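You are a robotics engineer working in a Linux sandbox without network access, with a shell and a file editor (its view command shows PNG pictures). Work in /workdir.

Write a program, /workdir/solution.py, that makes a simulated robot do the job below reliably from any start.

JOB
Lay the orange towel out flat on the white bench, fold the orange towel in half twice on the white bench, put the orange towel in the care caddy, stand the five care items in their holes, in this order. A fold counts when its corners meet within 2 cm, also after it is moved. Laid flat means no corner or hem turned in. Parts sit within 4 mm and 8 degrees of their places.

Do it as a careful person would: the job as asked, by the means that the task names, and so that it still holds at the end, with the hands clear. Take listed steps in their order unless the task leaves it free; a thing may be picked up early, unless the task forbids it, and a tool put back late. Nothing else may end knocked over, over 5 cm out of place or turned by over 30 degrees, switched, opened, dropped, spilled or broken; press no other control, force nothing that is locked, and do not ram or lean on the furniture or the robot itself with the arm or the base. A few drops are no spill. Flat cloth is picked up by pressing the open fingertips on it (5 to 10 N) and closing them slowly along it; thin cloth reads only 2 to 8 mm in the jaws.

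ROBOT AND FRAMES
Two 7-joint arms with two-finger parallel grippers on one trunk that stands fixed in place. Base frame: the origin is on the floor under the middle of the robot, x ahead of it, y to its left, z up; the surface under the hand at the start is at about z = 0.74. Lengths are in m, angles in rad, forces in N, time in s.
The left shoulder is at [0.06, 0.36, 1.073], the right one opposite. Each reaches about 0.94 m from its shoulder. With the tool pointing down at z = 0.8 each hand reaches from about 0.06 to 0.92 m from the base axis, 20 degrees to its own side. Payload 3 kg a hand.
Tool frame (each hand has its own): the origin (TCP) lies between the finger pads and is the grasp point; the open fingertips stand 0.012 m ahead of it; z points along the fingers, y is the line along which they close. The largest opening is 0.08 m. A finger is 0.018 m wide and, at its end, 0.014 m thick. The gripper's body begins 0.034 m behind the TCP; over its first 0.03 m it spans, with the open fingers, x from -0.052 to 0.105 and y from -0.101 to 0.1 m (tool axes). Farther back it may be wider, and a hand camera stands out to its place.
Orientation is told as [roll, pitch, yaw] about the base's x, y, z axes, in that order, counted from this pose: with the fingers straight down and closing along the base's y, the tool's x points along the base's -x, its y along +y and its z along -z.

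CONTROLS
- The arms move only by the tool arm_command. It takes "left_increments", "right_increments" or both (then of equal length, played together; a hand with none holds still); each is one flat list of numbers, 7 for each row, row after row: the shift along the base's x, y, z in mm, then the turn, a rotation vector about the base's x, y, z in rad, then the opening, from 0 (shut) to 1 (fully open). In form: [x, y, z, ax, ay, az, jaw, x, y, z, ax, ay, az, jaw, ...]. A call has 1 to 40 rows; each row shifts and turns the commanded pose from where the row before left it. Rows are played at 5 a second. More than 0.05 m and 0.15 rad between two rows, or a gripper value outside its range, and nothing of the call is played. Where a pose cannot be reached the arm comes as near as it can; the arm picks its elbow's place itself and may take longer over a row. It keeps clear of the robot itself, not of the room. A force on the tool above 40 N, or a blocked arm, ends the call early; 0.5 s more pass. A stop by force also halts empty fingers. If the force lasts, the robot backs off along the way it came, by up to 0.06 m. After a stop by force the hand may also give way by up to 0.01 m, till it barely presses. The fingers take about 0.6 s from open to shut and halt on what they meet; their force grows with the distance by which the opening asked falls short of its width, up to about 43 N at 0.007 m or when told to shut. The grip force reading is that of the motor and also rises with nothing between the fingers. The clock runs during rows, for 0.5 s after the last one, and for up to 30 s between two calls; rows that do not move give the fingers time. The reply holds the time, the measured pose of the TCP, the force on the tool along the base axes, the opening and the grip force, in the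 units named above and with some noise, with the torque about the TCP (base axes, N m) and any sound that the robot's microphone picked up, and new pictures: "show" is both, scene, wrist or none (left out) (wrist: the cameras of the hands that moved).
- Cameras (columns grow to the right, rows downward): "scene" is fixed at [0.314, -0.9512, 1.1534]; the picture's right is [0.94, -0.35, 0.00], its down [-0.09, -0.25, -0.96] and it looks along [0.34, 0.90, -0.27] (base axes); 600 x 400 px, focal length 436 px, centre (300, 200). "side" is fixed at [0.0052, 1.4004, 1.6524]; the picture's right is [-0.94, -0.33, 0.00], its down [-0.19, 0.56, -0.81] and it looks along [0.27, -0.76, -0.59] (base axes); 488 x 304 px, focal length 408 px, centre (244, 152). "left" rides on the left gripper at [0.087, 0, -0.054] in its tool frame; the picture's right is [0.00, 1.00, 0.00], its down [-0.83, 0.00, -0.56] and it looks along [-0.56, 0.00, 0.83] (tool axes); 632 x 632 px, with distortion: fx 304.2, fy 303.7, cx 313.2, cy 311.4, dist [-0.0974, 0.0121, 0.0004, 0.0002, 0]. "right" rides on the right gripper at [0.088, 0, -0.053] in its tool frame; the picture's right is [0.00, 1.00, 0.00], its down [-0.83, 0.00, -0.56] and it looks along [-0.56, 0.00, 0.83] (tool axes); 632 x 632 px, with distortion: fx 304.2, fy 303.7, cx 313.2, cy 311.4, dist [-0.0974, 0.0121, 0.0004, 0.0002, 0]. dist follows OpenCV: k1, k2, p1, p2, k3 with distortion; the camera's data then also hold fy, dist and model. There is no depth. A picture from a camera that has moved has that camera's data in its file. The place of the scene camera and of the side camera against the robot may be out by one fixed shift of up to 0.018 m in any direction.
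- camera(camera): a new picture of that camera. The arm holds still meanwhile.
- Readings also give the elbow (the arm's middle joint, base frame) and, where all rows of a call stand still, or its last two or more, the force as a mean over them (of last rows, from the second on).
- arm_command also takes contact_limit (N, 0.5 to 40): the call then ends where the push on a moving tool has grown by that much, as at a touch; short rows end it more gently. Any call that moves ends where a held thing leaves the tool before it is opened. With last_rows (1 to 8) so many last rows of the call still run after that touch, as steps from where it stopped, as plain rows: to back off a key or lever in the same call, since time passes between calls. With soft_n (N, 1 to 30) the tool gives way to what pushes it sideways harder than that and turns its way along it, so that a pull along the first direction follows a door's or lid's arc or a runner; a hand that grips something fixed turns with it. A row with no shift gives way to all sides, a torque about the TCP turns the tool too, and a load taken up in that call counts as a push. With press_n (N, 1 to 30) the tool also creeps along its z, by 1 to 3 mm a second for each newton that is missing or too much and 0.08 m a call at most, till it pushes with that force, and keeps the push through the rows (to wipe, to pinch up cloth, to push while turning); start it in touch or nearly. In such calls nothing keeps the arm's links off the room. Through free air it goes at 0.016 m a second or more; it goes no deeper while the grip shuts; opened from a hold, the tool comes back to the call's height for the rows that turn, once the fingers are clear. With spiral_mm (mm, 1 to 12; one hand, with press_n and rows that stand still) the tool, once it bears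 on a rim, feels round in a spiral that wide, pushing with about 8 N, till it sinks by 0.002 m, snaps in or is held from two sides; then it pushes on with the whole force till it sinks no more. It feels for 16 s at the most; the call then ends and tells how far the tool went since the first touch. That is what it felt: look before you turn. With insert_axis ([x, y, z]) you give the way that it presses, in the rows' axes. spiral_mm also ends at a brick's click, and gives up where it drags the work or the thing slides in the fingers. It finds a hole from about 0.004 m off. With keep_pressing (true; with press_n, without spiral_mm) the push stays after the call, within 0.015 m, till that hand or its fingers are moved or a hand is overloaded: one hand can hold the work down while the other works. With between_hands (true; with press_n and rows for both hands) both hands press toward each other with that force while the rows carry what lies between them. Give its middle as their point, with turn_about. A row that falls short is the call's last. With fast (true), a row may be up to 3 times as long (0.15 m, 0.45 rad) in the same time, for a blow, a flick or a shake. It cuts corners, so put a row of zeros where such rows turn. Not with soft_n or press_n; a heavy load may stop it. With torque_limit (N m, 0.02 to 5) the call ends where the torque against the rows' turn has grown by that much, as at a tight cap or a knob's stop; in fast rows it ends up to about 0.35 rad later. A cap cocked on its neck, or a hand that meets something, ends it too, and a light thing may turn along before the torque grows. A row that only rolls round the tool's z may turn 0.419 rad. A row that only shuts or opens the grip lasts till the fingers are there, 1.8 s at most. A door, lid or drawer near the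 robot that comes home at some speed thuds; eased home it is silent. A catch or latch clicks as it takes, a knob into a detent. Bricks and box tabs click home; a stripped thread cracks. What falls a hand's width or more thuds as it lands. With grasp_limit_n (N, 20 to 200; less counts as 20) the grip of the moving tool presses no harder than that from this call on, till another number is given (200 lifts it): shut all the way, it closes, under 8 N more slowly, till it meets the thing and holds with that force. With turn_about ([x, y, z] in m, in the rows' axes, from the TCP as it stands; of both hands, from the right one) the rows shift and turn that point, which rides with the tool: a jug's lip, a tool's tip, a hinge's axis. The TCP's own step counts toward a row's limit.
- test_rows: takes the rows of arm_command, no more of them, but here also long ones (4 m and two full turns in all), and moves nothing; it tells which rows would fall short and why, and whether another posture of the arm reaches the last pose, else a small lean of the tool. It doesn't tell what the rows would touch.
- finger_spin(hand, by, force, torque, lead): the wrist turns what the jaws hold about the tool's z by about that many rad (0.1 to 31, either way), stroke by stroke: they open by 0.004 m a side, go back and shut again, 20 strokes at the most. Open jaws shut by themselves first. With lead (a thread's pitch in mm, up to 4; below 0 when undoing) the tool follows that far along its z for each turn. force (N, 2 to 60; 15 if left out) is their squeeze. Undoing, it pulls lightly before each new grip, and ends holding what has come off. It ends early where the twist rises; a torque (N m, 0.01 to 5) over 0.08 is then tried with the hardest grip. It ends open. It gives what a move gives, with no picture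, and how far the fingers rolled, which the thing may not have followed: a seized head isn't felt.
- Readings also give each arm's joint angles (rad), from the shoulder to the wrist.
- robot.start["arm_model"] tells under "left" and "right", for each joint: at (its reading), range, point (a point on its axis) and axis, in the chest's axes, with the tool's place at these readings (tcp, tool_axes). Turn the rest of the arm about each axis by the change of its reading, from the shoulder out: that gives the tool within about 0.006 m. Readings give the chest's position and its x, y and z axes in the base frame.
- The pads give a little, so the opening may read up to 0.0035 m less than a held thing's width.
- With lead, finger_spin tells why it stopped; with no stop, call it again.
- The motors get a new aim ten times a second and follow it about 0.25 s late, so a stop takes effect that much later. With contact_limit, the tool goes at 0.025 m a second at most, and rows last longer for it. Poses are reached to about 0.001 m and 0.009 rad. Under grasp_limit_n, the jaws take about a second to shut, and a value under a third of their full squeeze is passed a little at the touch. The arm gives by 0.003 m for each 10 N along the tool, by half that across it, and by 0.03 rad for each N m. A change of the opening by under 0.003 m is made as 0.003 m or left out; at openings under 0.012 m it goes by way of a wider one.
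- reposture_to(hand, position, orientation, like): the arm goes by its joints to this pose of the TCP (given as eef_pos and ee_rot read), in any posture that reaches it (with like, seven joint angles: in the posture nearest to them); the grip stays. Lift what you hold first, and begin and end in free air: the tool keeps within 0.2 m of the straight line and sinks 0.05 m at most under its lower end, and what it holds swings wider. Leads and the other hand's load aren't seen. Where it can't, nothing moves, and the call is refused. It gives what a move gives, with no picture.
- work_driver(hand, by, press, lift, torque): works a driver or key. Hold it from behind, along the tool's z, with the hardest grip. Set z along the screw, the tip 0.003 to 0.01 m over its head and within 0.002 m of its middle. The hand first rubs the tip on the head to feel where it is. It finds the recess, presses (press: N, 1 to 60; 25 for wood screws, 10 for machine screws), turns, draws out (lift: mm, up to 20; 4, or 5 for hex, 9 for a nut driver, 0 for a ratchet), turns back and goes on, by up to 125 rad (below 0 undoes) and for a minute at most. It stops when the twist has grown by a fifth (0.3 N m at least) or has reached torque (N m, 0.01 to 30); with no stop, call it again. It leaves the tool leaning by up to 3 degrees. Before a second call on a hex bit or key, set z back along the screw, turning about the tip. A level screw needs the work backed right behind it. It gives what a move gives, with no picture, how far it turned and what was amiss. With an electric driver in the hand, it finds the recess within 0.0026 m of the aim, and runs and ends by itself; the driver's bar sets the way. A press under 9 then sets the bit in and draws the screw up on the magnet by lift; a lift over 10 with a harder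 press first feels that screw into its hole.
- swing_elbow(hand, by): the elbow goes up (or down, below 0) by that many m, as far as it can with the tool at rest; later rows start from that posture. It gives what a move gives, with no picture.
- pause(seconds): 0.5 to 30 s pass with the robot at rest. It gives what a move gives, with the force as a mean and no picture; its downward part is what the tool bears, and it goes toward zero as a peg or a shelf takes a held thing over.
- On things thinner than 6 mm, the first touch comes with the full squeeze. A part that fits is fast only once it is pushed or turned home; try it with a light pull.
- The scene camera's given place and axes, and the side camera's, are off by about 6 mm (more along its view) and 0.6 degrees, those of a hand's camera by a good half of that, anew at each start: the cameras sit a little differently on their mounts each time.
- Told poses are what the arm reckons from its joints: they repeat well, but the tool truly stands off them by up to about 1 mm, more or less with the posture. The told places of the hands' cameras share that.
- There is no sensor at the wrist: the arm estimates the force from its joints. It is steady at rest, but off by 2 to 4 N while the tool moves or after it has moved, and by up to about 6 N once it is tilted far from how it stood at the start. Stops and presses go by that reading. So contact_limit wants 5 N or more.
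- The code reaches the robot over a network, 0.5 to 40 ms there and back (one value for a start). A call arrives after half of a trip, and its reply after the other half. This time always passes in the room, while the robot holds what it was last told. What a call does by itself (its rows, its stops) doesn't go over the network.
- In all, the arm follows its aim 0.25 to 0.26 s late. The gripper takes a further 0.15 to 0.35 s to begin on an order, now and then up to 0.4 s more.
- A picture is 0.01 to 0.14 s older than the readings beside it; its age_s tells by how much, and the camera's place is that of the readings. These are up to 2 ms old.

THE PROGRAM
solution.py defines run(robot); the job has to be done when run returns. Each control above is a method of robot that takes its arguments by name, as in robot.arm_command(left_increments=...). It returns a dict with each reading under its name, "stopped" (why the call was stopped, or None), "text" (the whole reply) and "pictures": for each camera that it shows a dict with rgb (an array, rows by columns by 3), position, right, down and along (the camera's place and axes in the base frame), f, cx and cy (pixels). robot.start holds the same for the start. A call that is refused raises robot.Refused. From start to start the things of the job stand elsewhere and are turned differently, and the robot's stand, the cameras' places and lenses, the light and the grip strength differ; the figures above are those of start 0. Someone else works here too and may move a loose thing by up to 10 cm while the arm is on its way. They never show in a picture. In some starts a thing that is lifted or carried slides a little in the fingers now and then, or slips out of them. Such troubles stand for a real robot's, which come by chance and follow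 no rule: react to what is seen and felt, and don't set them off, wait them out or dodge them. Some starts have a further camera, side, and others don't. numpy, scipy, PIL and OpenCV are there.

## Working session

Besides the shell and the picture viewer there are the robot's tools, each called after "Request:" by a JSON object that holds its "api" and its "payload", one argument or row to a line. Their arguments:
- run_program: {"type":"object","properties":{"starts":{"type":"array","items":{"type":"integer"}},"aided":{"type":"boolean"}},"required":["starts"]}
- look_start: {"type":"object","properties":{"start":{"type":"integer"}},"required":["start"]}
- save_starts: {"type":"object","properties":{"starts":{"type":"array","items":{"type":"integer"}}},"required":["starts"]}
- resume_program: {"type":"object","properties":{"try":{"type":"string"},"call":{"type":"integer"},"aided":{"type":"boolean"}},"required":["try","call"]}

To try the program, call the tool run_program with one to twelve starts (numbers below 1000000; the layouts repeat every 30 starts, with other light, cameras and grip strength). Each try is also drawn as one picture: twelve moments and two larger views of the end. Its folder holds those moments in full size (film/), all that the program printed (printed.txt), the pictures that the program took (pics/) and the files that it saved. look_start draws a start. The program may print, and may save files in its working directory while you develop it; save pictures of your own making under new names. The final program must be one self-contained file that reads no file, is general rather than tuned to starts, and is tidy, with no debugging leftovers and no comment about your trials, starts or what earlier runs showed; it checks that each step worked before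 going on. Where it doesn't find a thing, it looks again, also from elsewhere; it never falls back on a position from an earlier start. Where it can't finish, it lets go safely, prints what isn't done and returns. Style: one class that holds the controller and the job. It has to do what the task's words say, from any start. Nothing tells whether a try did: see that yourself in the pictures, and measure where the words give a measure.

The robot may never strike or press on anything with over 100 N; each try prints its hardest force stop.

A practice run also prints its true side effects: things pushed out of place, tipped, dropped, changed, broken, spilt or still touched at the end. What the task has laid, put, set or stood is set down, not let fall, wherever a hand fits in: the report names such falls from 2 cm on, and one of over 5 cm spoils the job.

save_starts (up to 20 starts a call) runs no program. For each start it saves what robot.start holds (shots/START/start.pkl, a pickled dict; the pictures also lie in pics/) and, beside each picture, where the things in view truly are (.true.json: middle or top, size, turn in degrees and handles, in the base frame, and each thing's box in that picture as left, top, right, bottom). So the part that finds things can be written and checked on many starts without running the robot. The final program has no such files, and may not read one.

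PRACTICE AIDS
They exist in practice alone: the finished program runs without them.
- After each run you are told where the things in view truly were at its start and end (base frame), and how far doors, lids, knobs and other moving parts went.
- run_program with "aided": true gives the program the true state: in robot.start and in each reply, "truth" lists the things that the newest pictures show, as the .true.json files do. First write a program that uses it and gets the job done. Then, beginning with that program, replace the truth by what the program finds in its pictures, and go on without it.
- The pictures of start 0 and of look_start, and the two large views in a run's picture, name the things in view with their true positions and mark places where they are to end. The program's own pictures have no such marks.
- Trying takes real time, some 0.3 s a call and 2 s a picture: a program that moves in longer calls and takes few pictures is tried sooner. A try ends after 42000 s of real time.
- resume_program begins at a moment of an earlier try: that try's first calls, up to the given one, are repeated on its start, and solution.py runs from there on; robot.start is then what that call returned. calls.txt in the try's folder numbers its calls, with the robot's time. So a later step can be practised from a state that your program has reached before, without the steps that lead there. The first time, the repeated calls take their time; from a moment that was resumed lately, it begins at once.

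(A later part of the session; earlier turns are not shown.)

View /workdir/v/m_right.png

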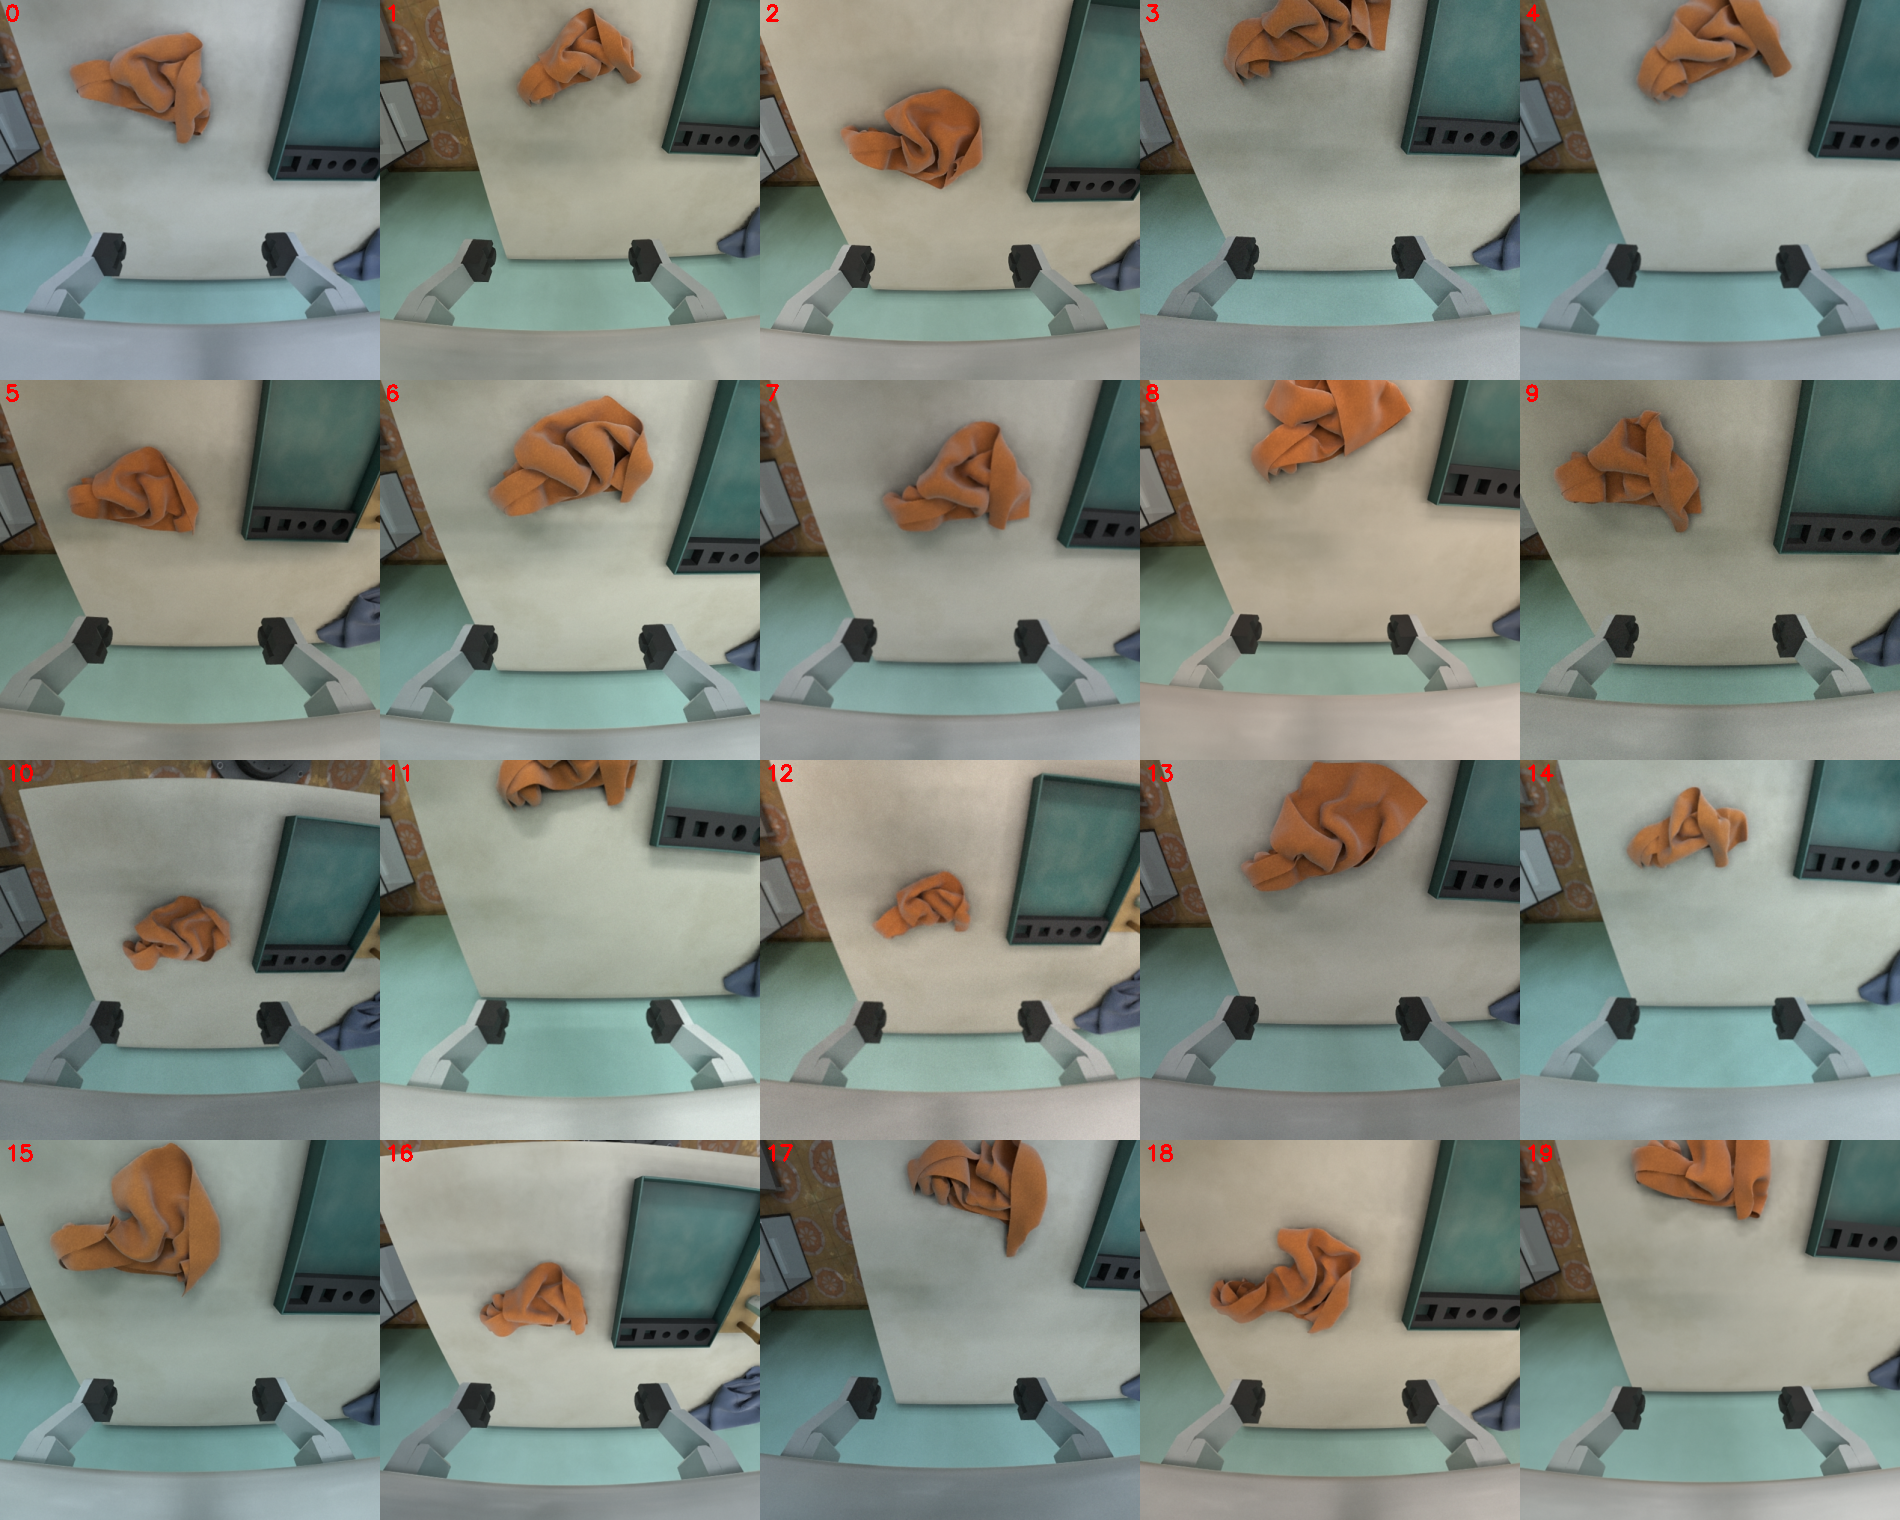

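View /workdir/v/m_left.png

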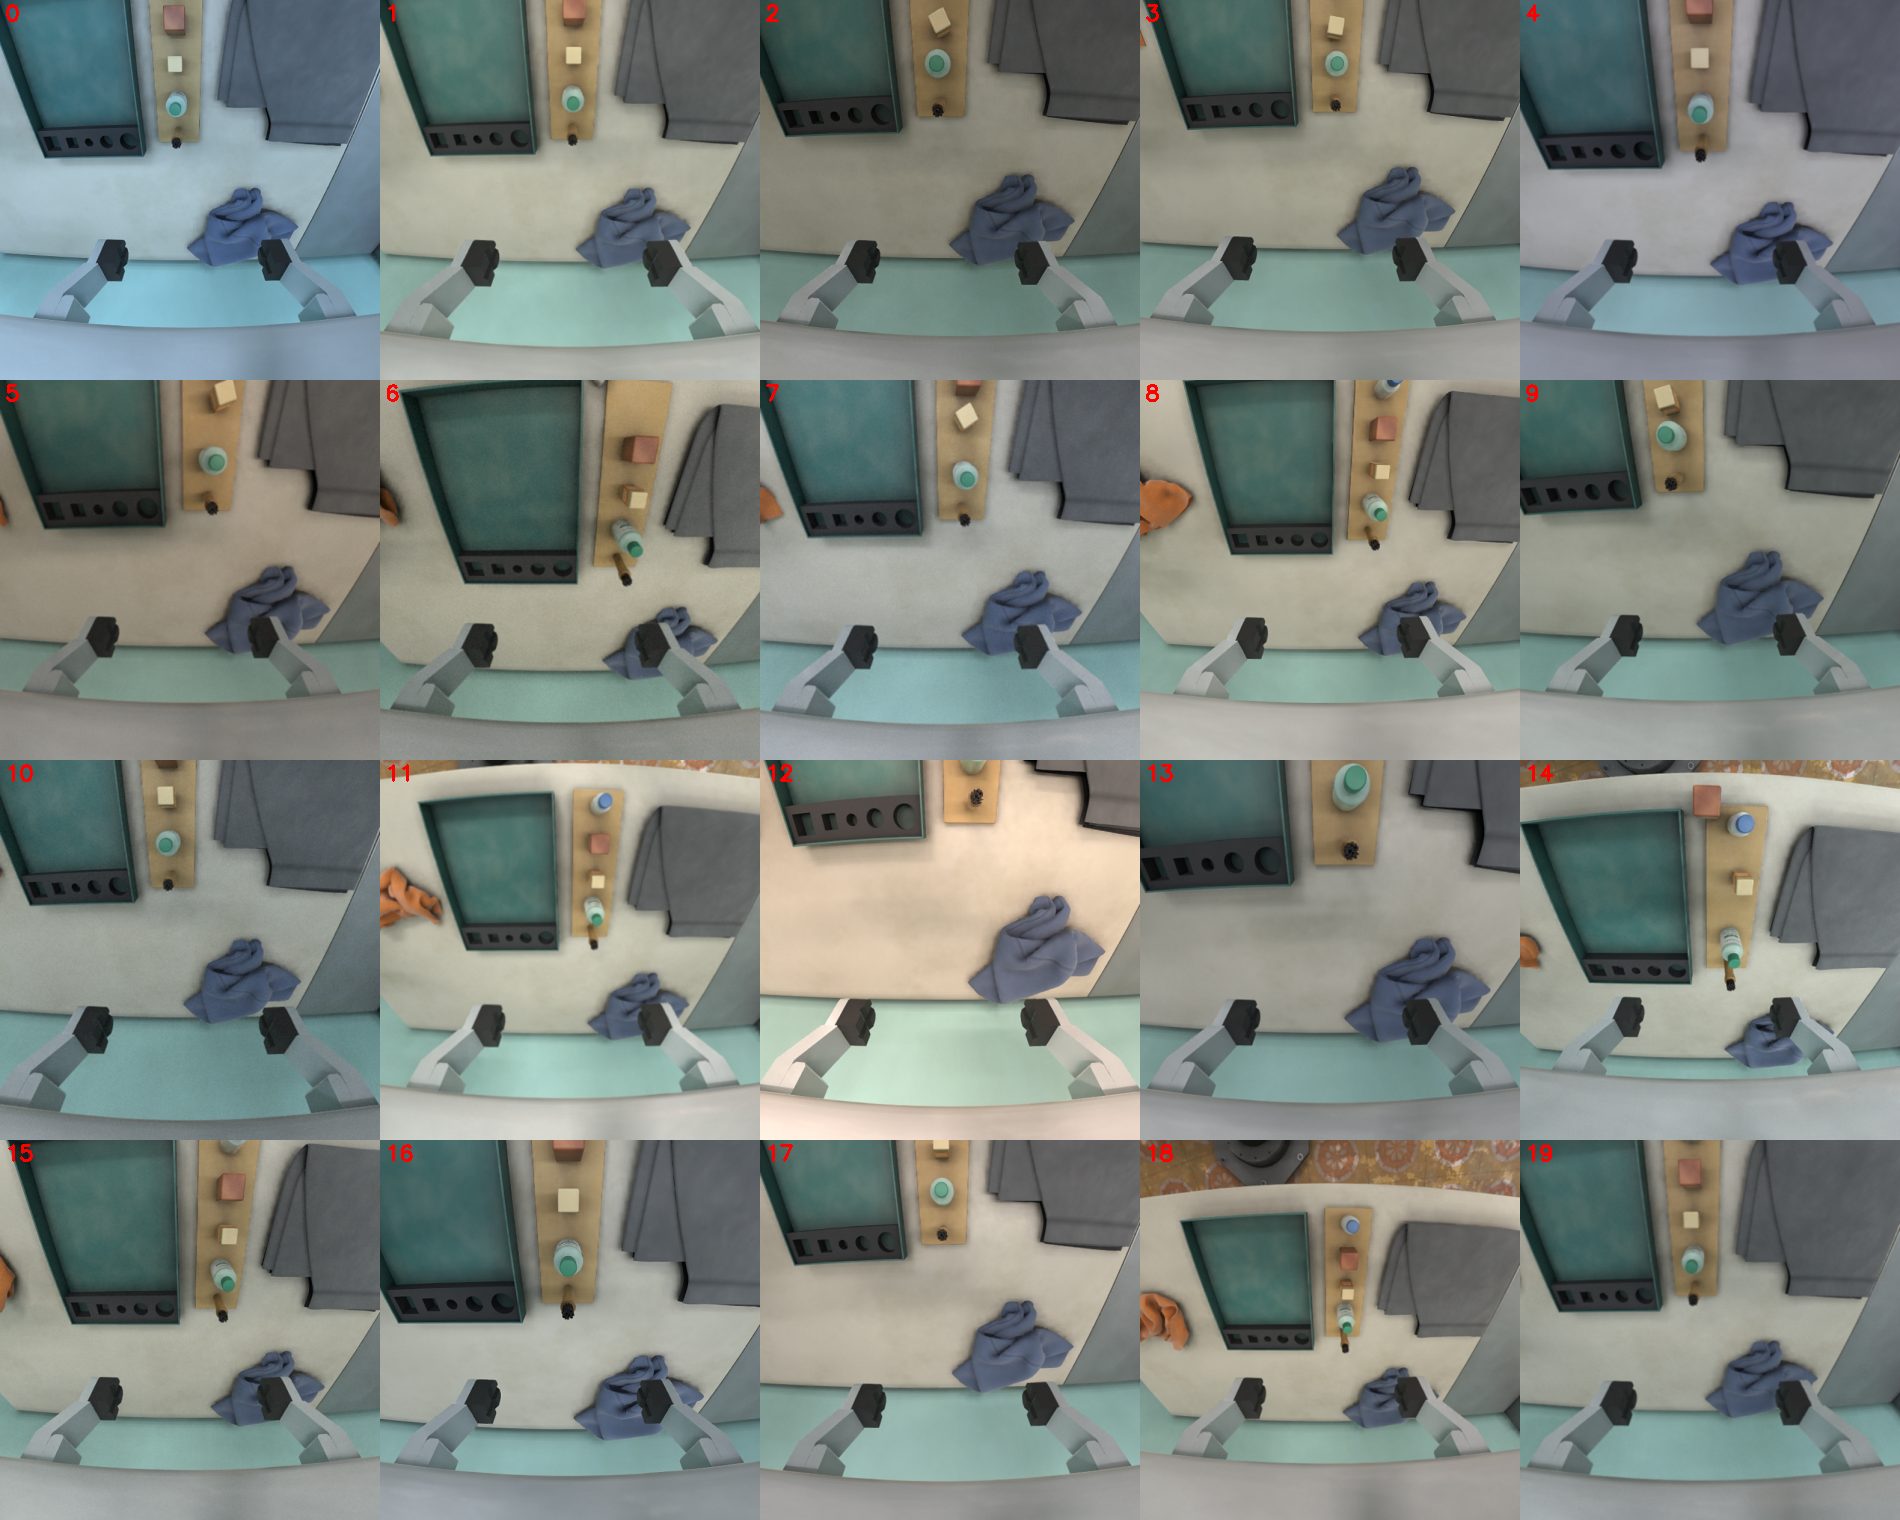

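View /workdir/v/m_scene.png

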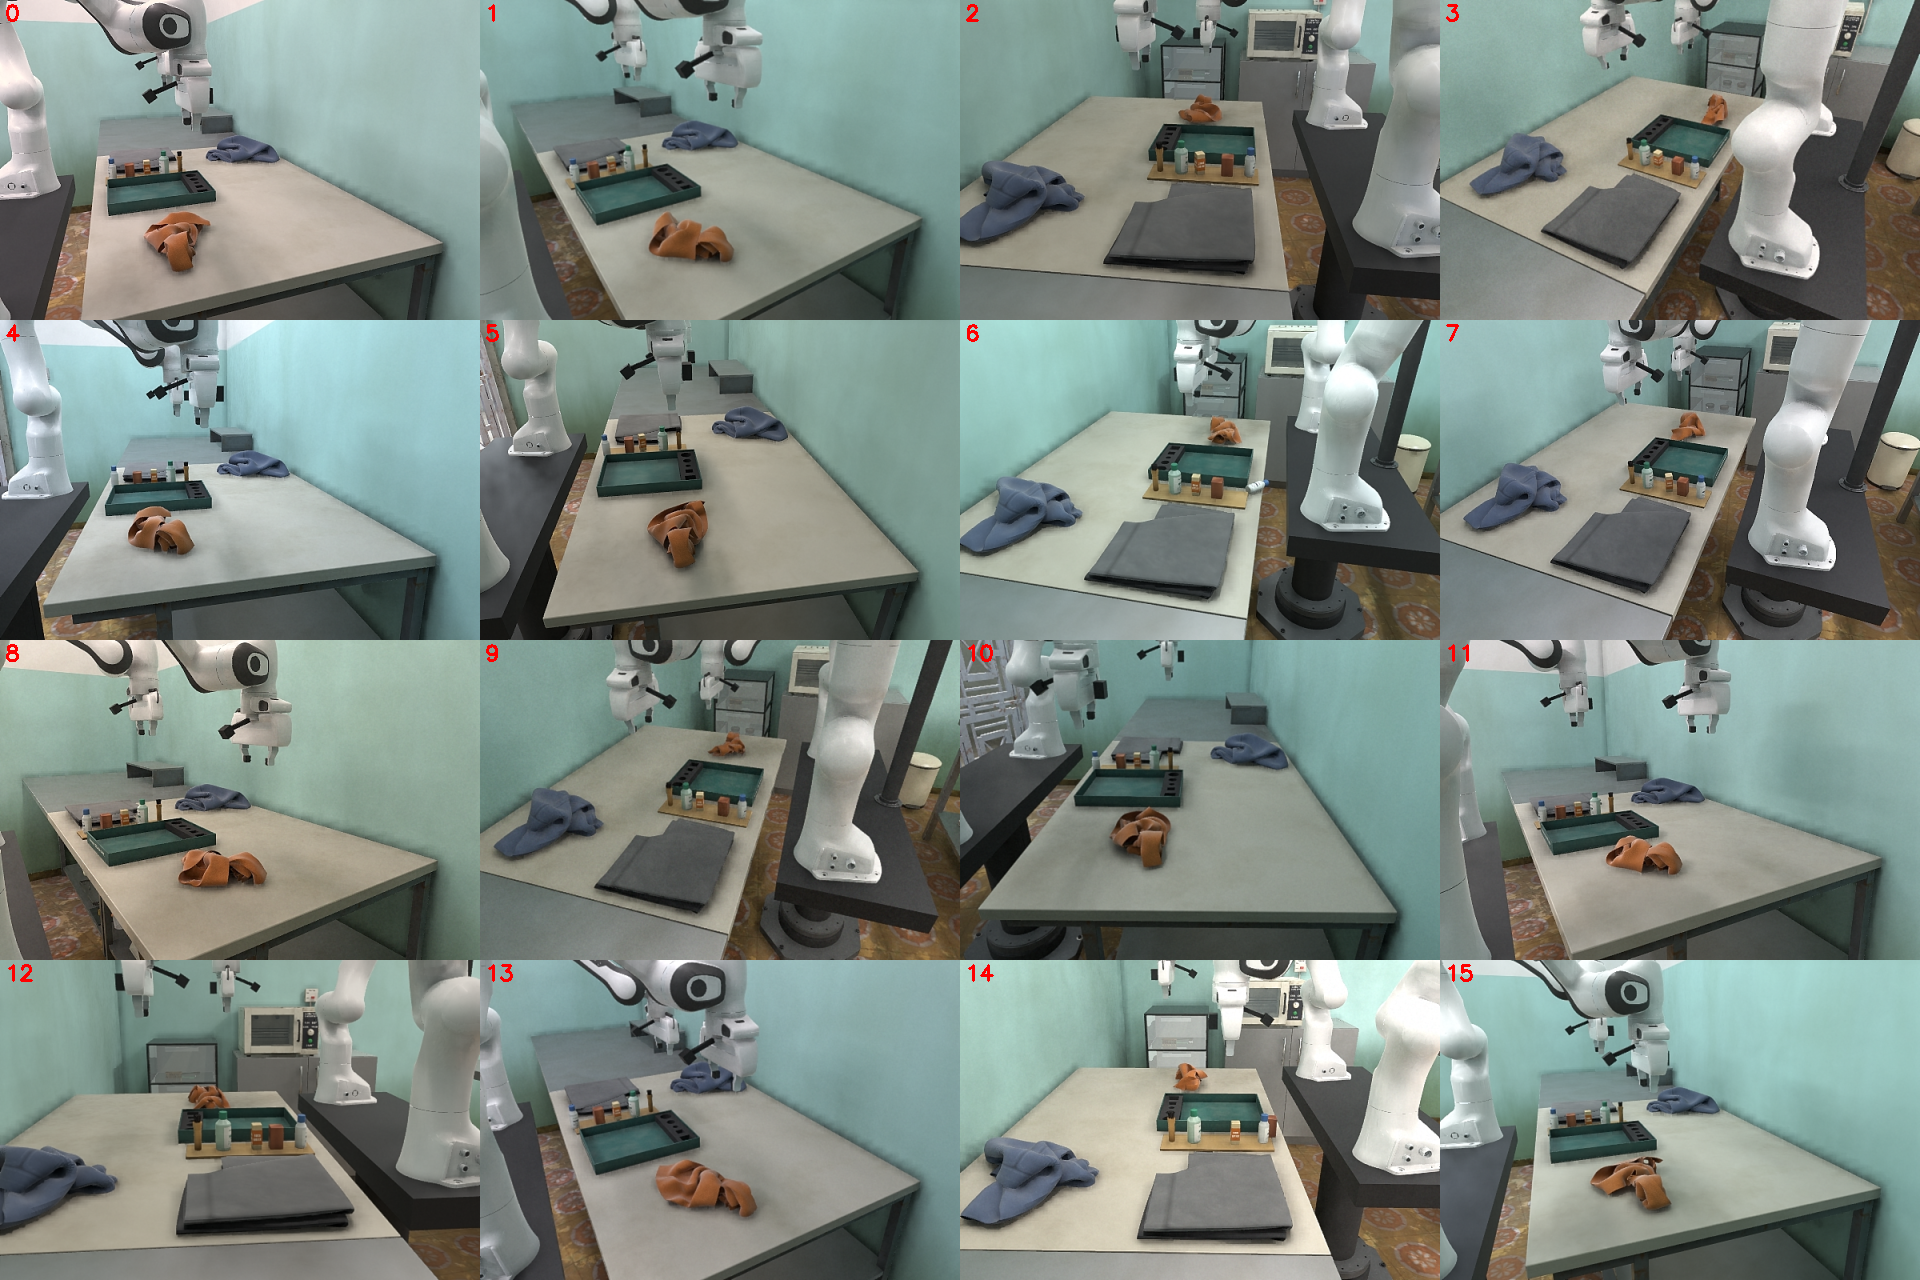

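```bash
mkdir -p /workdir/dev && cd /workdir/dev && cat > base.py <<'E'
import time, pickle, json
import numpy as np, cv2
from scipy.spatial.transform import Rotation as Rot
R0=np.diag([-1.,1,-1])
np.set_printoptions(precision=4,suppress=True,linewidth=200)
def rpy(r,p,y): return Rot.from_euler('xyz',[r,p,y]).as_matrix()@R0
def torpy(R): return Rot.from_matrix(R@R0).as_euler('xyz')
class X:
    def __init__(s,robot):
        s.r=robot; s.last=robot.start; s.n=0
        s.jaw={h:min(1,s.last[h+'_gripper_width']/.08) for h in('left','right')}
        for h in s.jaw:
            if s.jaw[h]<.2: s.jaw[h]=0
        s.t0=time.time()
    def pos(s,h): return np.array(s.last[h+'_eef_pos'],float)
    def rot(s,h): return rpy(*s.last[h+'_ee_rot'])
    def note(s,rep,tag=''):
        s.last={**s.last,**rep}
        print(tag,'t=%.1f real=%.0f'%(s.last['time_s'],time.time()-s.t0),'stop',rep.get('stopped'),*[f"{h[0]} {s.last[h+'_eef_pos']} {s.last[h+'_ee_rot']} F{s.last[h+'_force']} w{s.last[h+'_gripper_width']} g{s.last[h+'_gripper_force']}" for h in('left','right')],flush=True)
        return rep
    def path(s,paths,v=.04,w=.12,hold=0,tag='',**kw):
        """paths: {hand:[(pos,R,jaw),...]}"""
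        hs=list(paths); cur={h:(s.pos(h),s.rot(h),s.jaw[h]) for h in hs}; rows={h:[] for h in hs}
        for k in range(len(paths[hs[0]])):
            n=1; d={}
            for h in hs:
                p,R,j=paths[h][k]
                p=cur[h][0] if p is None else np.array(p,float); R=cur[h][1] if R is None else R; j=cur[h][2] if j is None else j
                d[h]=(p-cur[h][0],Rot.from_matrix(R@cur[h][1].T).as_rotvec(),j); cur[h]=(p,R,j)
                n=max(n,int(np.ceil(np.linalg.norm(d[h][0])/v)),int(np.ceil(np.linalg.norm(d[h][1])/w)))
            for h in hs: rows[h]+=[[*(d[h][0]/n*1000),*(d[h][1]/n),d[h][2]]]*n
        for h in hs:
            s.jaw[h]=cur[h][2]; rows[h]+=[[0]*6+[s.jaw[h]]]*hold
        return s.rows(rows,tag,**kw)
    def rows(s,rows,tag='',**kw):
        N=len(next(iter(rows.values())))
        for h in rows: s.jaw[h]=rows[h][-1][6]
        for i in range(0,N,40):
            rep=s.note(s.r.arm_command(**{h+'_increments':[float(x) for r in rows[h][i:i+40] for x in r] for h in rows},**kw),tag)
            if rep['stopped']: break
        return rep
    def go(s,h,p=None,R=None,j=None,**kw): return s.path({h:[(p,R,j)]},**kw)
    def cam(s,c,tag=''):
        rep=s.r.camera(camera=c); s.n+=1
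        p=rep['pictures'][c]
        tr=rep.get('truth')
        pickle.dump(dict(pic=p,truth=tr,state={k:v for k,v in s.last.items() if k not in('pictures','truth','text','arm_model')}),open(f'my_{s.n:03d}_{c}_{tag}.pkl','wb'))
        if tr: s.truth=tr; print('cam',s.n,c,tag,s.thing('orange towel'),'real=%.0f'%(time.time()-s.t0))
        return p
    def thing(s,name):
        t=getattr(s,'truth',None) or s.r.start['truth']
        if isinstance(t,dict): t=t['things']
        l=[x for x in t if x['name']==name]
        return l[-1] if l else None
E
cat > e1.py <<'E'
def run(robot):
    x=X(robot)
    print(type(robot.start['truth']), dir(robot))
    t=x.thing('orange towel'); c=np.array(t['own_corners']); m=np.array(t['centre'])
    x.go('right',[m[0]+.06,m[1],.92],rpy(0,0,0))
    x.cam('right','over')
    x.go('right',[m[0]+.06,m[1]+.04,.92],rpy(0,0,0))
    x.cam('right','over2')
    d=m-c[0]; d[2]=0; d/=np.linalg.norm(d)
    g=c[0]+d*.015
    yaw=np.arctan2(d[1],d[0])
    if yaw>np.pi/2: yaw-=np.pi
    x.go('right',[g[0],g[1],.80],rpy(0,0,yaw),.6)
    x.cam('right','pre')
    rep=x.go('right',[g[0],g[1],.745],contact_limit=6,v=.01)
    print(rep['text'])
    rep=x.rows({'right':[[0]*6+[j] for j in np.linspace(.55,0,8)]+[[0]*7]*3},press_n=6)
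    print(rep['text'])
    x.cam('right','grip')
    x.go('right',[.5,-.2,1.25],rpy(0,0,0),hold=5)
    x.cam('right','hang'); x.cam('scene'); x.cam('side')
    x.go('left',[.5,.2,1.1],rpy(0,.9,-np.pi/2)@np.eye(3) if 0 else rpy(0,-.6,-np.pi/2))
    x.cam('left','hang')
    # drag down
    x.path({'right':[([.75,-.2,1.2],None,None),([.75,-.2,1.15],None,None),([.35,-.2,.79],None,None)]},v=.03)
    x.cam('scene')
    x.go('right',j=1,hold=3)
    x.go('right',[.6,-.2,1.1])
    x.cam('right','laid')
E
cat base.py e1.py > ../solution.py
```

```text
(no output)
```

Request:
{"api": "run_program", "payload": {
  "starts": [0],
  "aided": true
}}

```text
start 0: the program ran to its end; ended at 33 s after 20 calls; force stops 0; side effects: none; picture: runs/003_start0/film.png
truly, at the start (base frame, m): orange towel middle [0.44, -0.198, 0.761], its own corners [[0.451, -0.31, 0.747], [0.416, -0.243, 0.741], [0.533, -0.151, 0.754], [0.415, -0.204, 0.741]], 19% lying open; white bench top [0.64, 0.179, 0.74], turned 90.0 degrees; care caddy top [0.415, 0.154, 0.744], turned 90.0 degrees; green solution bottle middle [0.492, 0.349, 0.794], turned -90.0 degrees; mini whitener bottle middle [0.306, 0.349, 0.788], turned -90.0 degrees; round dauber brush middle [0.552, 0.349, 0.79], turned -90.0 degrees; suede eraser middle [0.428, 0.349, 0.779], turned -90.0 degrees; cedar block middle [0.366, 0.349, 0.775], turned -90.0 degrees; stock board middle [0.43, 0.349, 0.744], turned -90.0 degrees; care caddy middle [0.445, 0.154, 0.758], turned -90.0 degrees; folded grey shorts middle [0.436, 0.579, 0.764], turned -89.0 degrees; folded black shorts middle [0.428, 0.576, 0.748], turned -91.0 degrees
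truly, at the end (base frame, m): orange towel middle [0.446, -0.199, 0.758], its own corners [[0.483, -0.331, 0.76], [0.436, -0.238, 0.741], [0.53, -0.147, 0.755], [0.417, -0.203, 0.741]], 21% lying open; white bench top [0.64, 0.179, 0.74], turned 90.0 degrees; care caddy top [0.415, 0.154, 0.744], turned 90.0 degrees; green solution bottle middle [0.492, 0.349, 0.794], turned -90.0 degrees; mini whitener bottle middle [0.306, 0.349, 0.788], turned -90.0 degrees; round dauber brush middle [0.552, 0.349, 0.79], turned -90.0 degrees; suede eraser middle [0.428, 0.349, 0.779], turned -90.0 degrees; cedar block middle [0.366, 0.349, 0.775], turned -90.0 degrees; care caddy middle [0.445, 0.154, 0.758], turned -90.0 degrees; stock board middle [0.43, 0.349, 0.744], turned -90.0 degrees
.147, 0.755], [0.417, -0.203, 0.741]], 'lies_open': 0.21} real=39
cam 6 scene  {'name': 'orange towel', 'centre': [0.446, -0.199, 0.758], 'corners': [[0.368, -0.12, 0.745], [0.441, -0.328, 0.75], [0.483, -0.331, 0.761], [0.503, -0.096, 0.758]], 'top_z': 0.797, 'own_corners': [[0.483, -0.331, 0.761], [0.436, -0.238, 0.741], [0.53, -0.147, 0.755], [0.417, -0.203, 0.741]], 'lies_open': 0.21} real=39
cam 7 side  {'name': 'orange towel', 'centre': [0.446, -0.199, 0.758], 'corners': [[0.368, -0.12, 0.745], [0.441, -0.328, 0.75], [0.483, -0.331, 0.761], [0.503, -0.096, 0.758]], 'top_z': 0.797, 'own_corners': [[0.483, -0.331, 0.761], [0.436, -0.238, 0.741], [0.53, -0.147, 0.755], [0.417, -0.203, 0.741]], 'lies_open': 0.21} real=39
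 t=21.1 real=41 stop None l [0.5006, 0.1995, 1.1007] [0.0, -0.602, -1.574] F[-0.3, -1.0, -0.7] w0.08 g0.1 r [0.4641, -0.2682, 0.8976] [-0.002, -0.009, -1.054] F[1.7, -1.0, -0.7] w0.0 g33.3
cam 8 left hang {'name': 'orange towel', 'centre': [0.446, -0.199, 0.758], 'corners': [[0.368, -0.12, 0.745], [0.441, -0.328, 0.75], [0.483, -0.331, 0.761], [0.503, -0.096, 0.758]], 'top_z': 0.797, 'own_corners': [[0.483, -0.331, 0.761], [0.436, -0.238, 0.741], [0.53, -0.147, 0.755], [0.417, -0.203, 0.741]], 'lies_open': 0.21} real=42
 t=28.6 real=46 stop None l [0.5004, 0.1995, 1.1006] [-0.002, -0.602, -1.569] F[-0.4, -2.3, -0.5] w0.08 g0.0 r [0.351, -0.2014, 0.7906] [0.0, -0.011, -1.054] F[-0.1, -2.7, 1.3] w0.0 g33.2
cam 9 scene  {'name': 'orange towel', 'centre': [0.446, -0.199, 0.758], 'corners': [[0.368, -0.12, 0.745], [0.441, -0.328, 0.75], [0.483, -0.331, 0.761], [0.503, -0.096, 0.758]], 'top_z': 0.797, 'own_corners': [[0.483, -0.331, 0.761], [0.436, -0.238, 0.741], [0.53, -0.147, 0.755], [0.417, -0.203, 0.741]], 'lies_open': 0.21} real=46
 t=30.6 real=49 stop None l [0.5006, 0.1996, 1.1005] [-0.002, -0.602, -1.569] F[-0.5, -2.1, -0.4] w0.08 g0.1 r [0.3509, -0.2009, 0.7903] [0.0, -0.009, -1.054] F[0.1, -1.8, 1.0] w0.0798 g0.0
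 t=33.1 real=52 stop None l [0.5007, 0.1997, 1.1004] [-0.002, -0.602, -1.569] F[-0.4, -1.5, -0.7] w0.08 g0.2 r [0.6007, -0.2, 1.1006] [-0.004, -0.009, -1.054] F[-0.4, -0.6, -0.6] w0.0798 g0.0
cam 10 right laid {'name': 'orange towel', 'centre': [0.446, -0.199, 0.758], 'corners': [[0.369, -0.12, 0.745], [0.441, -0.328, 0.75], [0.483, -0.331, 0.76], [0.503, -0.096, 0.758]], 'top_z': 0.797, 'own_corners': [[0.483, -0.331, 0.76], [0.436, -0.238, 0.741], [0.53, -0.147, 0.755], [0.417, -0.203, 0.741]], 'lies_open': 0.21} real=52
```

```bash
cd /workdir; ls runs/003_start0 runs/003_start0/pics; cat runs/003_start0/printed.txt | cut -c1-420 | head -80; cat runs/003_start0/calls.txt | cut -c1-200
```

```text
runs/003_start0:
calls.txt
film
film.png
my_001_right_over.pkl
my_002_right_over2.pkl
my_003_right_pre.pkl
my_004_right_grip.pkl
my_005_right_hang.pkl
my_006_scene_.pkl
my_007_side_.pkl
my_008_left_hang.pkl
my_009_scene_.pkl
my_010_right_laid.pkl
pics
printed.txt
solution.py

runs/003_start0/pics:
000_left.json
000_left.png
000_right.json
000_right.png
000_scene.json
000_scene.png
000_side.json
000_side.png
002_right.json
002_right.png
004_right.json
004_right.png
007_right.json
007_right.png
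011_right.json
011_right.png
013_right.json
013_right.png
014_scene.json
014_scene.png
015_side.json
015_side.png
017_left.json
017_left.png
020_scene.json
020_scene.png
023_right.json
023_right.png
<class 'list'> ['Refused', '__class__', '__copy__', '__deepcopy__', '__delattr__', '__dict__', '__dir__', '__doc__', '__eq__', '__firstlineno__', '__format__', '__ge__', '__getattr__', '__getattribute__', '__getstate__', '__gt__', '__hash__', '__init__', '__init_subclass__', '__le__', '__lt__', '__module__', '__ne__', '__new__', '__reduce__', '__reduce_ex__', '__repr__', '__setattr__', '__sizeof__', '__static_attribu
 t=1.4 real=1 stop None l [0.5228, 0.3735, 1.085] [0.002, 0.001, 0.0] F[0.0, -0.3, 0.0] w0.08 g0.0 r [0.4999, -0.1985, 0.92] [0.0, 0.002, 0.002] F[-0.1, 0.5, -0.3] w0.08 g0.0
cam 1 right over {'name': 'orange towel', 'centre': [0.44, -0.198, 0.761], 'corners': [[0.373, -0.12, 0.746], [0.407, -0.303, 0.755], [0.451, -0.31, 0.747], [0.52, -0.112, 0.756]], 'top_z': 0.806, 'own_corners': [[0.451, -0.31, 0.747], [0.416, -0.243, 0.741], [0.533, -0.151, 0.754], [0.415, -0.204, 0.741]], 'lies_open': 0.19} real=2
 t=2.3 real=2 stop None l [0.5229, 0.3733, 1.0851] [0.002, 0.001, 0.0] F[0.0, -0.4, -0.4] w0.08 g0.0 r [0.4992, -0.1576, 0.9197] [-0.002, 0.002, 0.0] F[1.0, -1.3, -0.5] w0.08 g0.1
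cam 2 right over2 {'name': 'orange towel', 'centre': [0.44, -0.198, 0.761], 'corners': [[0.373, -0.12, 0.746], [0.407, -0.303, 0.755], [0.451, -0.31, 0.747], [0.52, -0.112, 0.756]], 'top_z': 0.806, 'own_corners': [[0.451, -0.31, 0.747], [0.416, -0.243, 0.741], [0.533, -0.151, 0.754], [0.415, -0.204, 0.741]], 'lies_open': 0.19} real=3
 t=5.5 real=6 stop None l [0.5229, 0.3734, 1.085] [0.002, 0.001, 0.0] F[0.3, -0.6, -0.2] w0.08 g0.2 r [0.4501, -0.2951, 0.8002] [0.002, -0.002, -1.475] F[0.3, -0.1, -0.1] w0.048 g0.0
cam 3 right pre {'name': 'orange towel', 'centre': [0.44, -0.198, 0.76], 'corners': [[0.373, -0.12, 0.746], [0.417, -0.313, 0.757], [0.449, -0.319, 0.746], [0.52, -0.112, 0.756]], 'top_z': 0.803, 'own_corners': [[0.449, -0.319, 0.746], [0.416, -0.243, 0.741], [0.532, -0.151, 0.754], [0.415, -0.204, 0.741]], 'lies_open': 0.19} real=7
 t=8.3 real=14 stop stopped in row 6 (right hand): the force on the tool changed by as much as was asked; the commanded pose now lies on the row's line, as far along as the tool got l [0.5227, 0.3733, 1.0851] [0.002, 0.001, 0.0] F[0.3, -0.2, -0.7] w0.08 g0.1 r [0.4505, -0.2948, 0.7575] [-0.002, -0.002, -1.473] F[0.0, -0.8, 3.5] w0.048 g0.1
time_s: 8.3
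left_eef_pos: [0.5227, 0.3733, 1.0851]
left_ee_rot: [0.002, 0.001, 0.0]
left_force: [0.3, -0.2, -0.7]
left_moment: [0.1, 0.11, -0.02]
left_gripper_width: 0.08
left_gripper_force: 0.1
left_joint angles: [-0.044, -0.262, 0.014, 2.321, 0.003, 1.084, -0.03]
left_elbow: [0.058, 0.3589, 1.3999]
right_eef_pos: [0.4505, -0.2948, 0.7575]
right_ee_rot: [-0.002, -0.002, -1.473]
right_force: [0.0, -0.8, 3.5]
right_moment: [0.06, 0.01, 0.06]
right_gripper_width: 0.048
right_gripper_force: 0.1
right_joint angles: [0.258, 0.367, -0.052, 2.679, 0.178, 0.099, 1.506]
right_elbow: [0.245, -0.316, 1.3392]
right joints allow a turn about the tool's z of: [1.222, -6.109]
chest position: [-0.0002, -0.0001, 1.0729]
chest axes: [[1.0, 0.0, 0.0002], [0.0, 1.0, 0.0], [-0.0002, 0.0, 1.0]]
stopped in row 6 (right hand): the force on the tool changed by as much as was asked; the commanded pose now lies on the row's line, as far along as the tool got
 t=16.2 real=33 stop None l [0.5228, 0.3734, 1.085] [0.002, 0.001, 0.0] F[0.3, -0.4, -1.2] w0.08 g0.1 r [0.4504, -0.295, 0.7593] [0.007, -0.005, -1.475] F[0.2, -3.0, 5.7] w0.0069 g9.2
time_s: 16.2
left_eef_pos: [0.5228, 0.3734, 1.085]
left_ee_rot: [0.002, 0.001, 0.0]
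left_force: [0.3, -0.4, -1.2]
left_mean force: [0.34, -0.25, -1.09]
left_moment: [0.1, 0.05, -0.04]
left_gripper_width: 0.08
left_gripper_force: 0.1
left_joint angles: [-0.044, -0.262, 0.014, 2.321, 0.003, 1.084, -0.03]
left_elbow: [0.058, 0.3589, 1.3999]
right_eef_pos: [0.4504, -0.295, 0.7593]
right_ee_rot: [0.007, -0.005, -1.475]
right_force: [0.2, -3.0, 5.7]
right_mean force: [0.31, -2.46, 5.98]
right_moment: [0.19, 0.06, 0.04]
right_gripper_width: 0.0069
right_gripper_force: 9.2
right_joint angles: [0.269, 0.36, -0.061, 2.686, 0.176, 0.093, 1.51]
right_elbow: [0.2428, -0.3152, 1.34]
right joints allow a turn about the tool's z of: [1.222, -6.109]
chest position: [-0.0001, -0.0001, 1.0729]
chest axes: [[1.0, 0.0, 0.0001], [0.0, 1.0, 0.0], [-0.0001, 0.0, 1.0]]
cam 4 right grip {'name': 'orange towel', 'centre': [0.446, -0.197, 0.756], 'corners': [[0.37, -0.121, 0.746], [0.418, -0.307, 0.749], [0.465, -0.313, 0.745], [0.503, -0.096, 0.758]], 'top_z': 0.793, 'own_corners': [[0.465, -0.313, 0.745], [0.433, -0.236, 0.741], [0.532, -0.146, 0.754], [0.417, -0.203, 0.741]], 'lies_open': 0.19} real=34
 t=17.6 real=38 stop stopped in row 4 (right hand): the held thing left the tool; the commanded pose is now the measured one l [0.523, 0.3732, 1.0849] [0.002, 0.001, 0.0] F[0.0, -0.3, -0.4] w0.08 g0.0 r [0.4639, -0.2684, 0.8975] [-0.002, -0.008, -1.052] F[-0.4, -0.9, -0.6] w0.0 g33.5
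cam 5 right hang {'name': 'orange towel', 'centre': [0.446, -0.199, 0.758], 'corners': [[0.368, -0.12, 0.745], [0.441, -0.328, 0.75], [0.483, -0.331, 0.761], [0.503, -0.096, 0.758]], 'top_z': 0.797, 'own_corners': [[0.483, -0.331, 0.761], [0.436, -0.238, 0.741], [0.53, -0.147, 0.755], [0.417, -0.203, 0.741]], 'lies_open': 0.21} real=39
cam 6 scene  {'name': 'orange towel', 'centre': [0.446, -0.199, 0.758], 'corners': [[0.368, -0.12, 0.745], [0.441, -0.328, 0.75], [0.483, -0.331, 0.761], [0.503, -0.096, 0.758]], 'top_z': 0.797, 'own_corners': [[0.483, -0.331, 0.761], [0.436, -0.238, 0.741], [0.53, -0.147, 0.755], [0.417, -0.203, 0.741]], 'lies_open': 0.21} real=39
cam 7 side  {'name': 'orange towel', 'centre': [0.446, -0.199, 0.758], 'corners': [[0.368, -0.12, 0.745], [0.441, -0.328, 0.75], [0.483, -0.331, 0.761], [0.503, -0.096, 0.758]], 'top_z': 0.797, 'own_corners': [[0.483, -0.331, 0.761], [0.436, -0.238, 0.741], [0.53, -0.147, 0.755], [0.417, -0.203, 0.741]], 'lies_open': 0.21} real=39
 t=21.1 real=41 stop None l [0.5006, 0.1995, 1.1007] [0.0, -0.602, -1.574] F[-0.3, -1.0, -0.7] w0.08 g0.1 r [0.4641, -0.2682, 0.8976] [-0.002, -0.009, -1.054] F[1.7, -1.0, -0.7] w0.0 g33.3
cam 8 left hang {'name': 'orange towel', 'centre': [0.446, -0.199, 0.758], 'corners': [[0.368, -0.12, 0.745], [0.441, -0.328, 0.75], [0.483, -0.331, 0.761], [0.503, -0.096, 0.758]], 'top_z': 0.797, 'own_corners': [[0.483, -0.331, 0.761], [0.436, -0.238, 0.741], [0.53, -0.147, 0.755], [0.417, -0.203, 0.741]], 'lies_open': 0.21} real=42
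 t=28.6 real=46 stop None l [0.5004, 0.1995, 1.1006] [-0.002, -0.602, -1.569] F[-0.4, -2.3, -0.5] w0.08 g0.0 r [0.351, -0.2014, 0.7906] [0.0, -0.011, -1.054] F[-0.1, -2.7, 1.3] w0.0 g33.2
cam 9 scene  {'name': 'orange towel', 'centre': [0.446, -0.199, 0.758], 'corners': [[0.368, -0.12, 0.745], [0.441, -0.328, 0.75], [0.483, -0.331, 0.761], [0.503, -0.096, 0.758]], 'top_z': 0.797, 'own_corners': [[0.483, -0.331, 0.761], [0.436, -0.238, 0.741], [0.53, -0.147, 0.755], [0.417, -0.203, 0.741]], 'lies_open': 0.21} real=46
 t=30.6 real=49 stop None l [0.5006, 0.1996, 1.1005] [-0.002, -0.602, -1.569] F[-0.5, -2.1, -0.4] w0.08 g0.1 r [0.3509, -0.2009, 0.7903] [0.0, -0.009, -1.054] F[0.1, -1.8, 1.0] w0.0798 g0.0
 t=33.1 real=52 stop None l [0.5007, 0.1997, 1.1004] [-0.002, -0.602, -1.569] F[-0.4, -1.5, -0.7] w0.08 g0.2 r [0.6007, -0.2, 1.1006] [-0.004, -0.009, -1.054] F[-0.4, -0.6, -0.6] w0.0798 g0.0
cam 10 right laid {'name': 'orange towel', 'centre': [0.446, -0.199, 0.758], 'corners': [[0.369, -0.12, 0.745], [0.441, -0.328, 0.75], [0.483, -0.331, 0.76], [0.503, -0.096, 0.758]], 'top_z': 0.797, 'own_corners': [[0.483, -0.331, 0.76], [0.436, -0.238, 0.741], [0.53, -0.147, 0.755], [0.417, -0.203, 0.741]], 'lies_open': 0.21} real=52
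1 1.4 s arm_command
2 1.4 s camera
3 2.3 s arm_command
4 2.4 s camera
5 5.5 s arm_command
6 5.6 s camera
7 8.3 s arm_command
8 16.2 s arm_command
9 16.2 s camera
10 17.6 s arm_command
11 17.6 s camera
12 17.7 s camera
13 17.7 s camera
14 21.1 s arm_command
15 21.1 s camera
16 28.6 s arm_command
17 28.7 s camera
18 30.6 s arm_command
19 33.1 s arm_command
20 33.2 s camera
```

View /workdir/runs/003_start0/film.png

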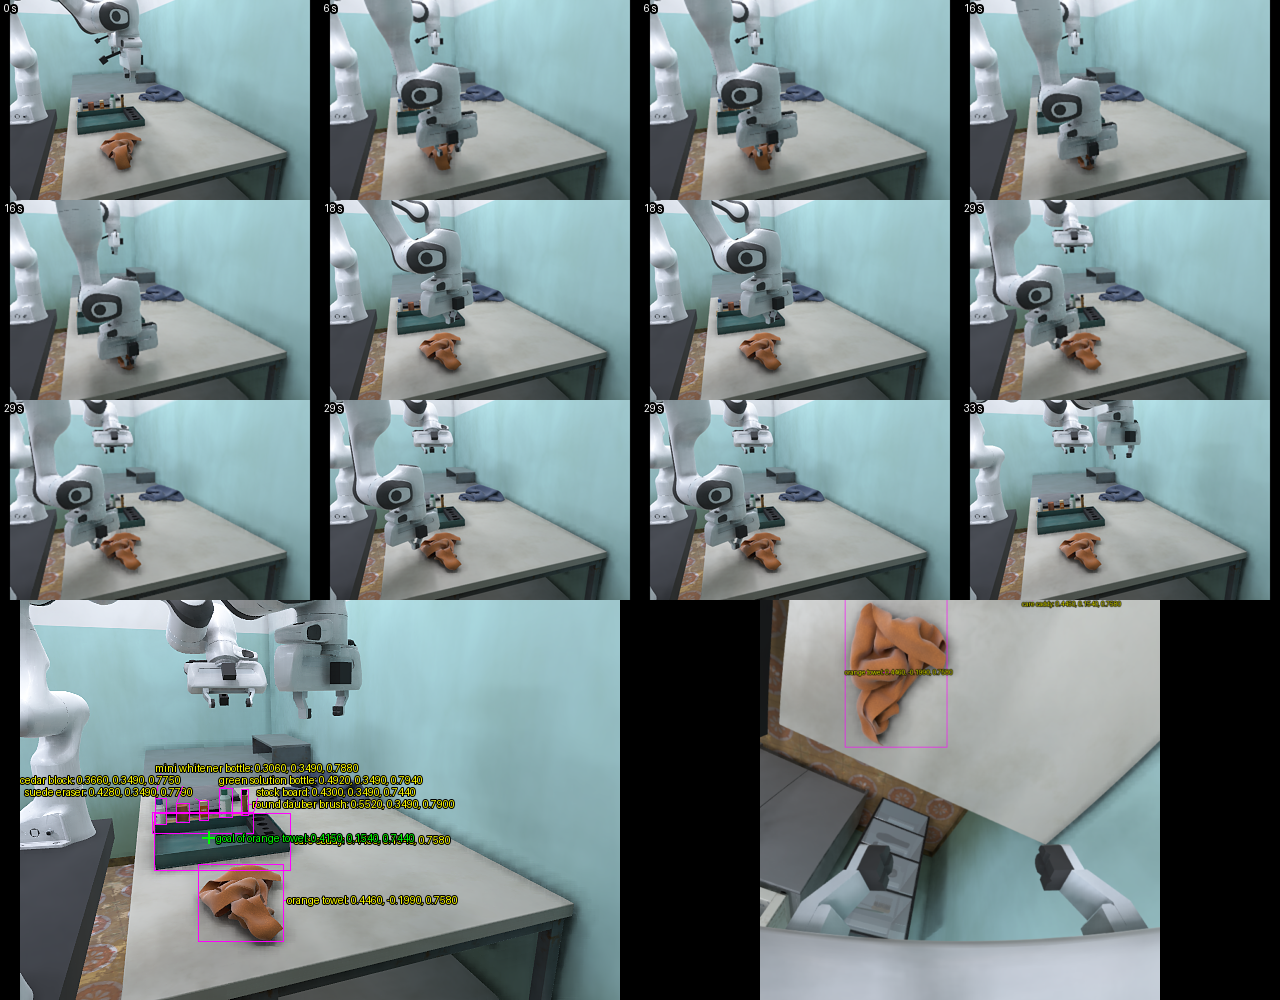

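```bash
cd /workdir; cat > dev/mont.py <<'E'
import sys,cv2,numpy as np,glob,os
def mont(files,out,cols=3,w=632,labels=None):
    ims=[]
    for i,f in enumerate(files):
        im=cv2.imread(f) if isinstance(f,str) else f
        s=w/max(im.shape[:2])
        im=cv2.resize(im,None,fx=s,fy=s,interpolation=cv2.INTER_AREA if s<1 else cv2.INTER_CUBIC)
        lab=labels[i] if labels else (os.path.basename(f) if isinstance(f,str) else str(i))
        cv2.putText(im,lab,(4,16),0,.5,(0,0,255),1,cv2.LINE_AA)
        ims.append(im)
    rows=[]
    for i in range(0,len(ims),cols):
        r=ims[i:i+cols]; H=max(x.shape[0] for x in r)
        row=np.zeros((H,w*cols,3),np.uint8)
        for k,x in enumerate(r): row[:x.shape[0],k*w:k*w+x.shape[1]]=x
        rows.append(row)
    cv2.imwrite(out,np.vstack(rows))
if __name__=='__main__':
    mont(sys.argv[4:],sys.argv[1],int(sys.argv[2]),int(sys.argv[3]))
E
cd runs/003_start0/pics; python3 ../../../dev/mont.py /workdir/v/a.png 2 632 002_right.png 004_right.png 007_right.png 011_right.png
```

```text
(no output)
```

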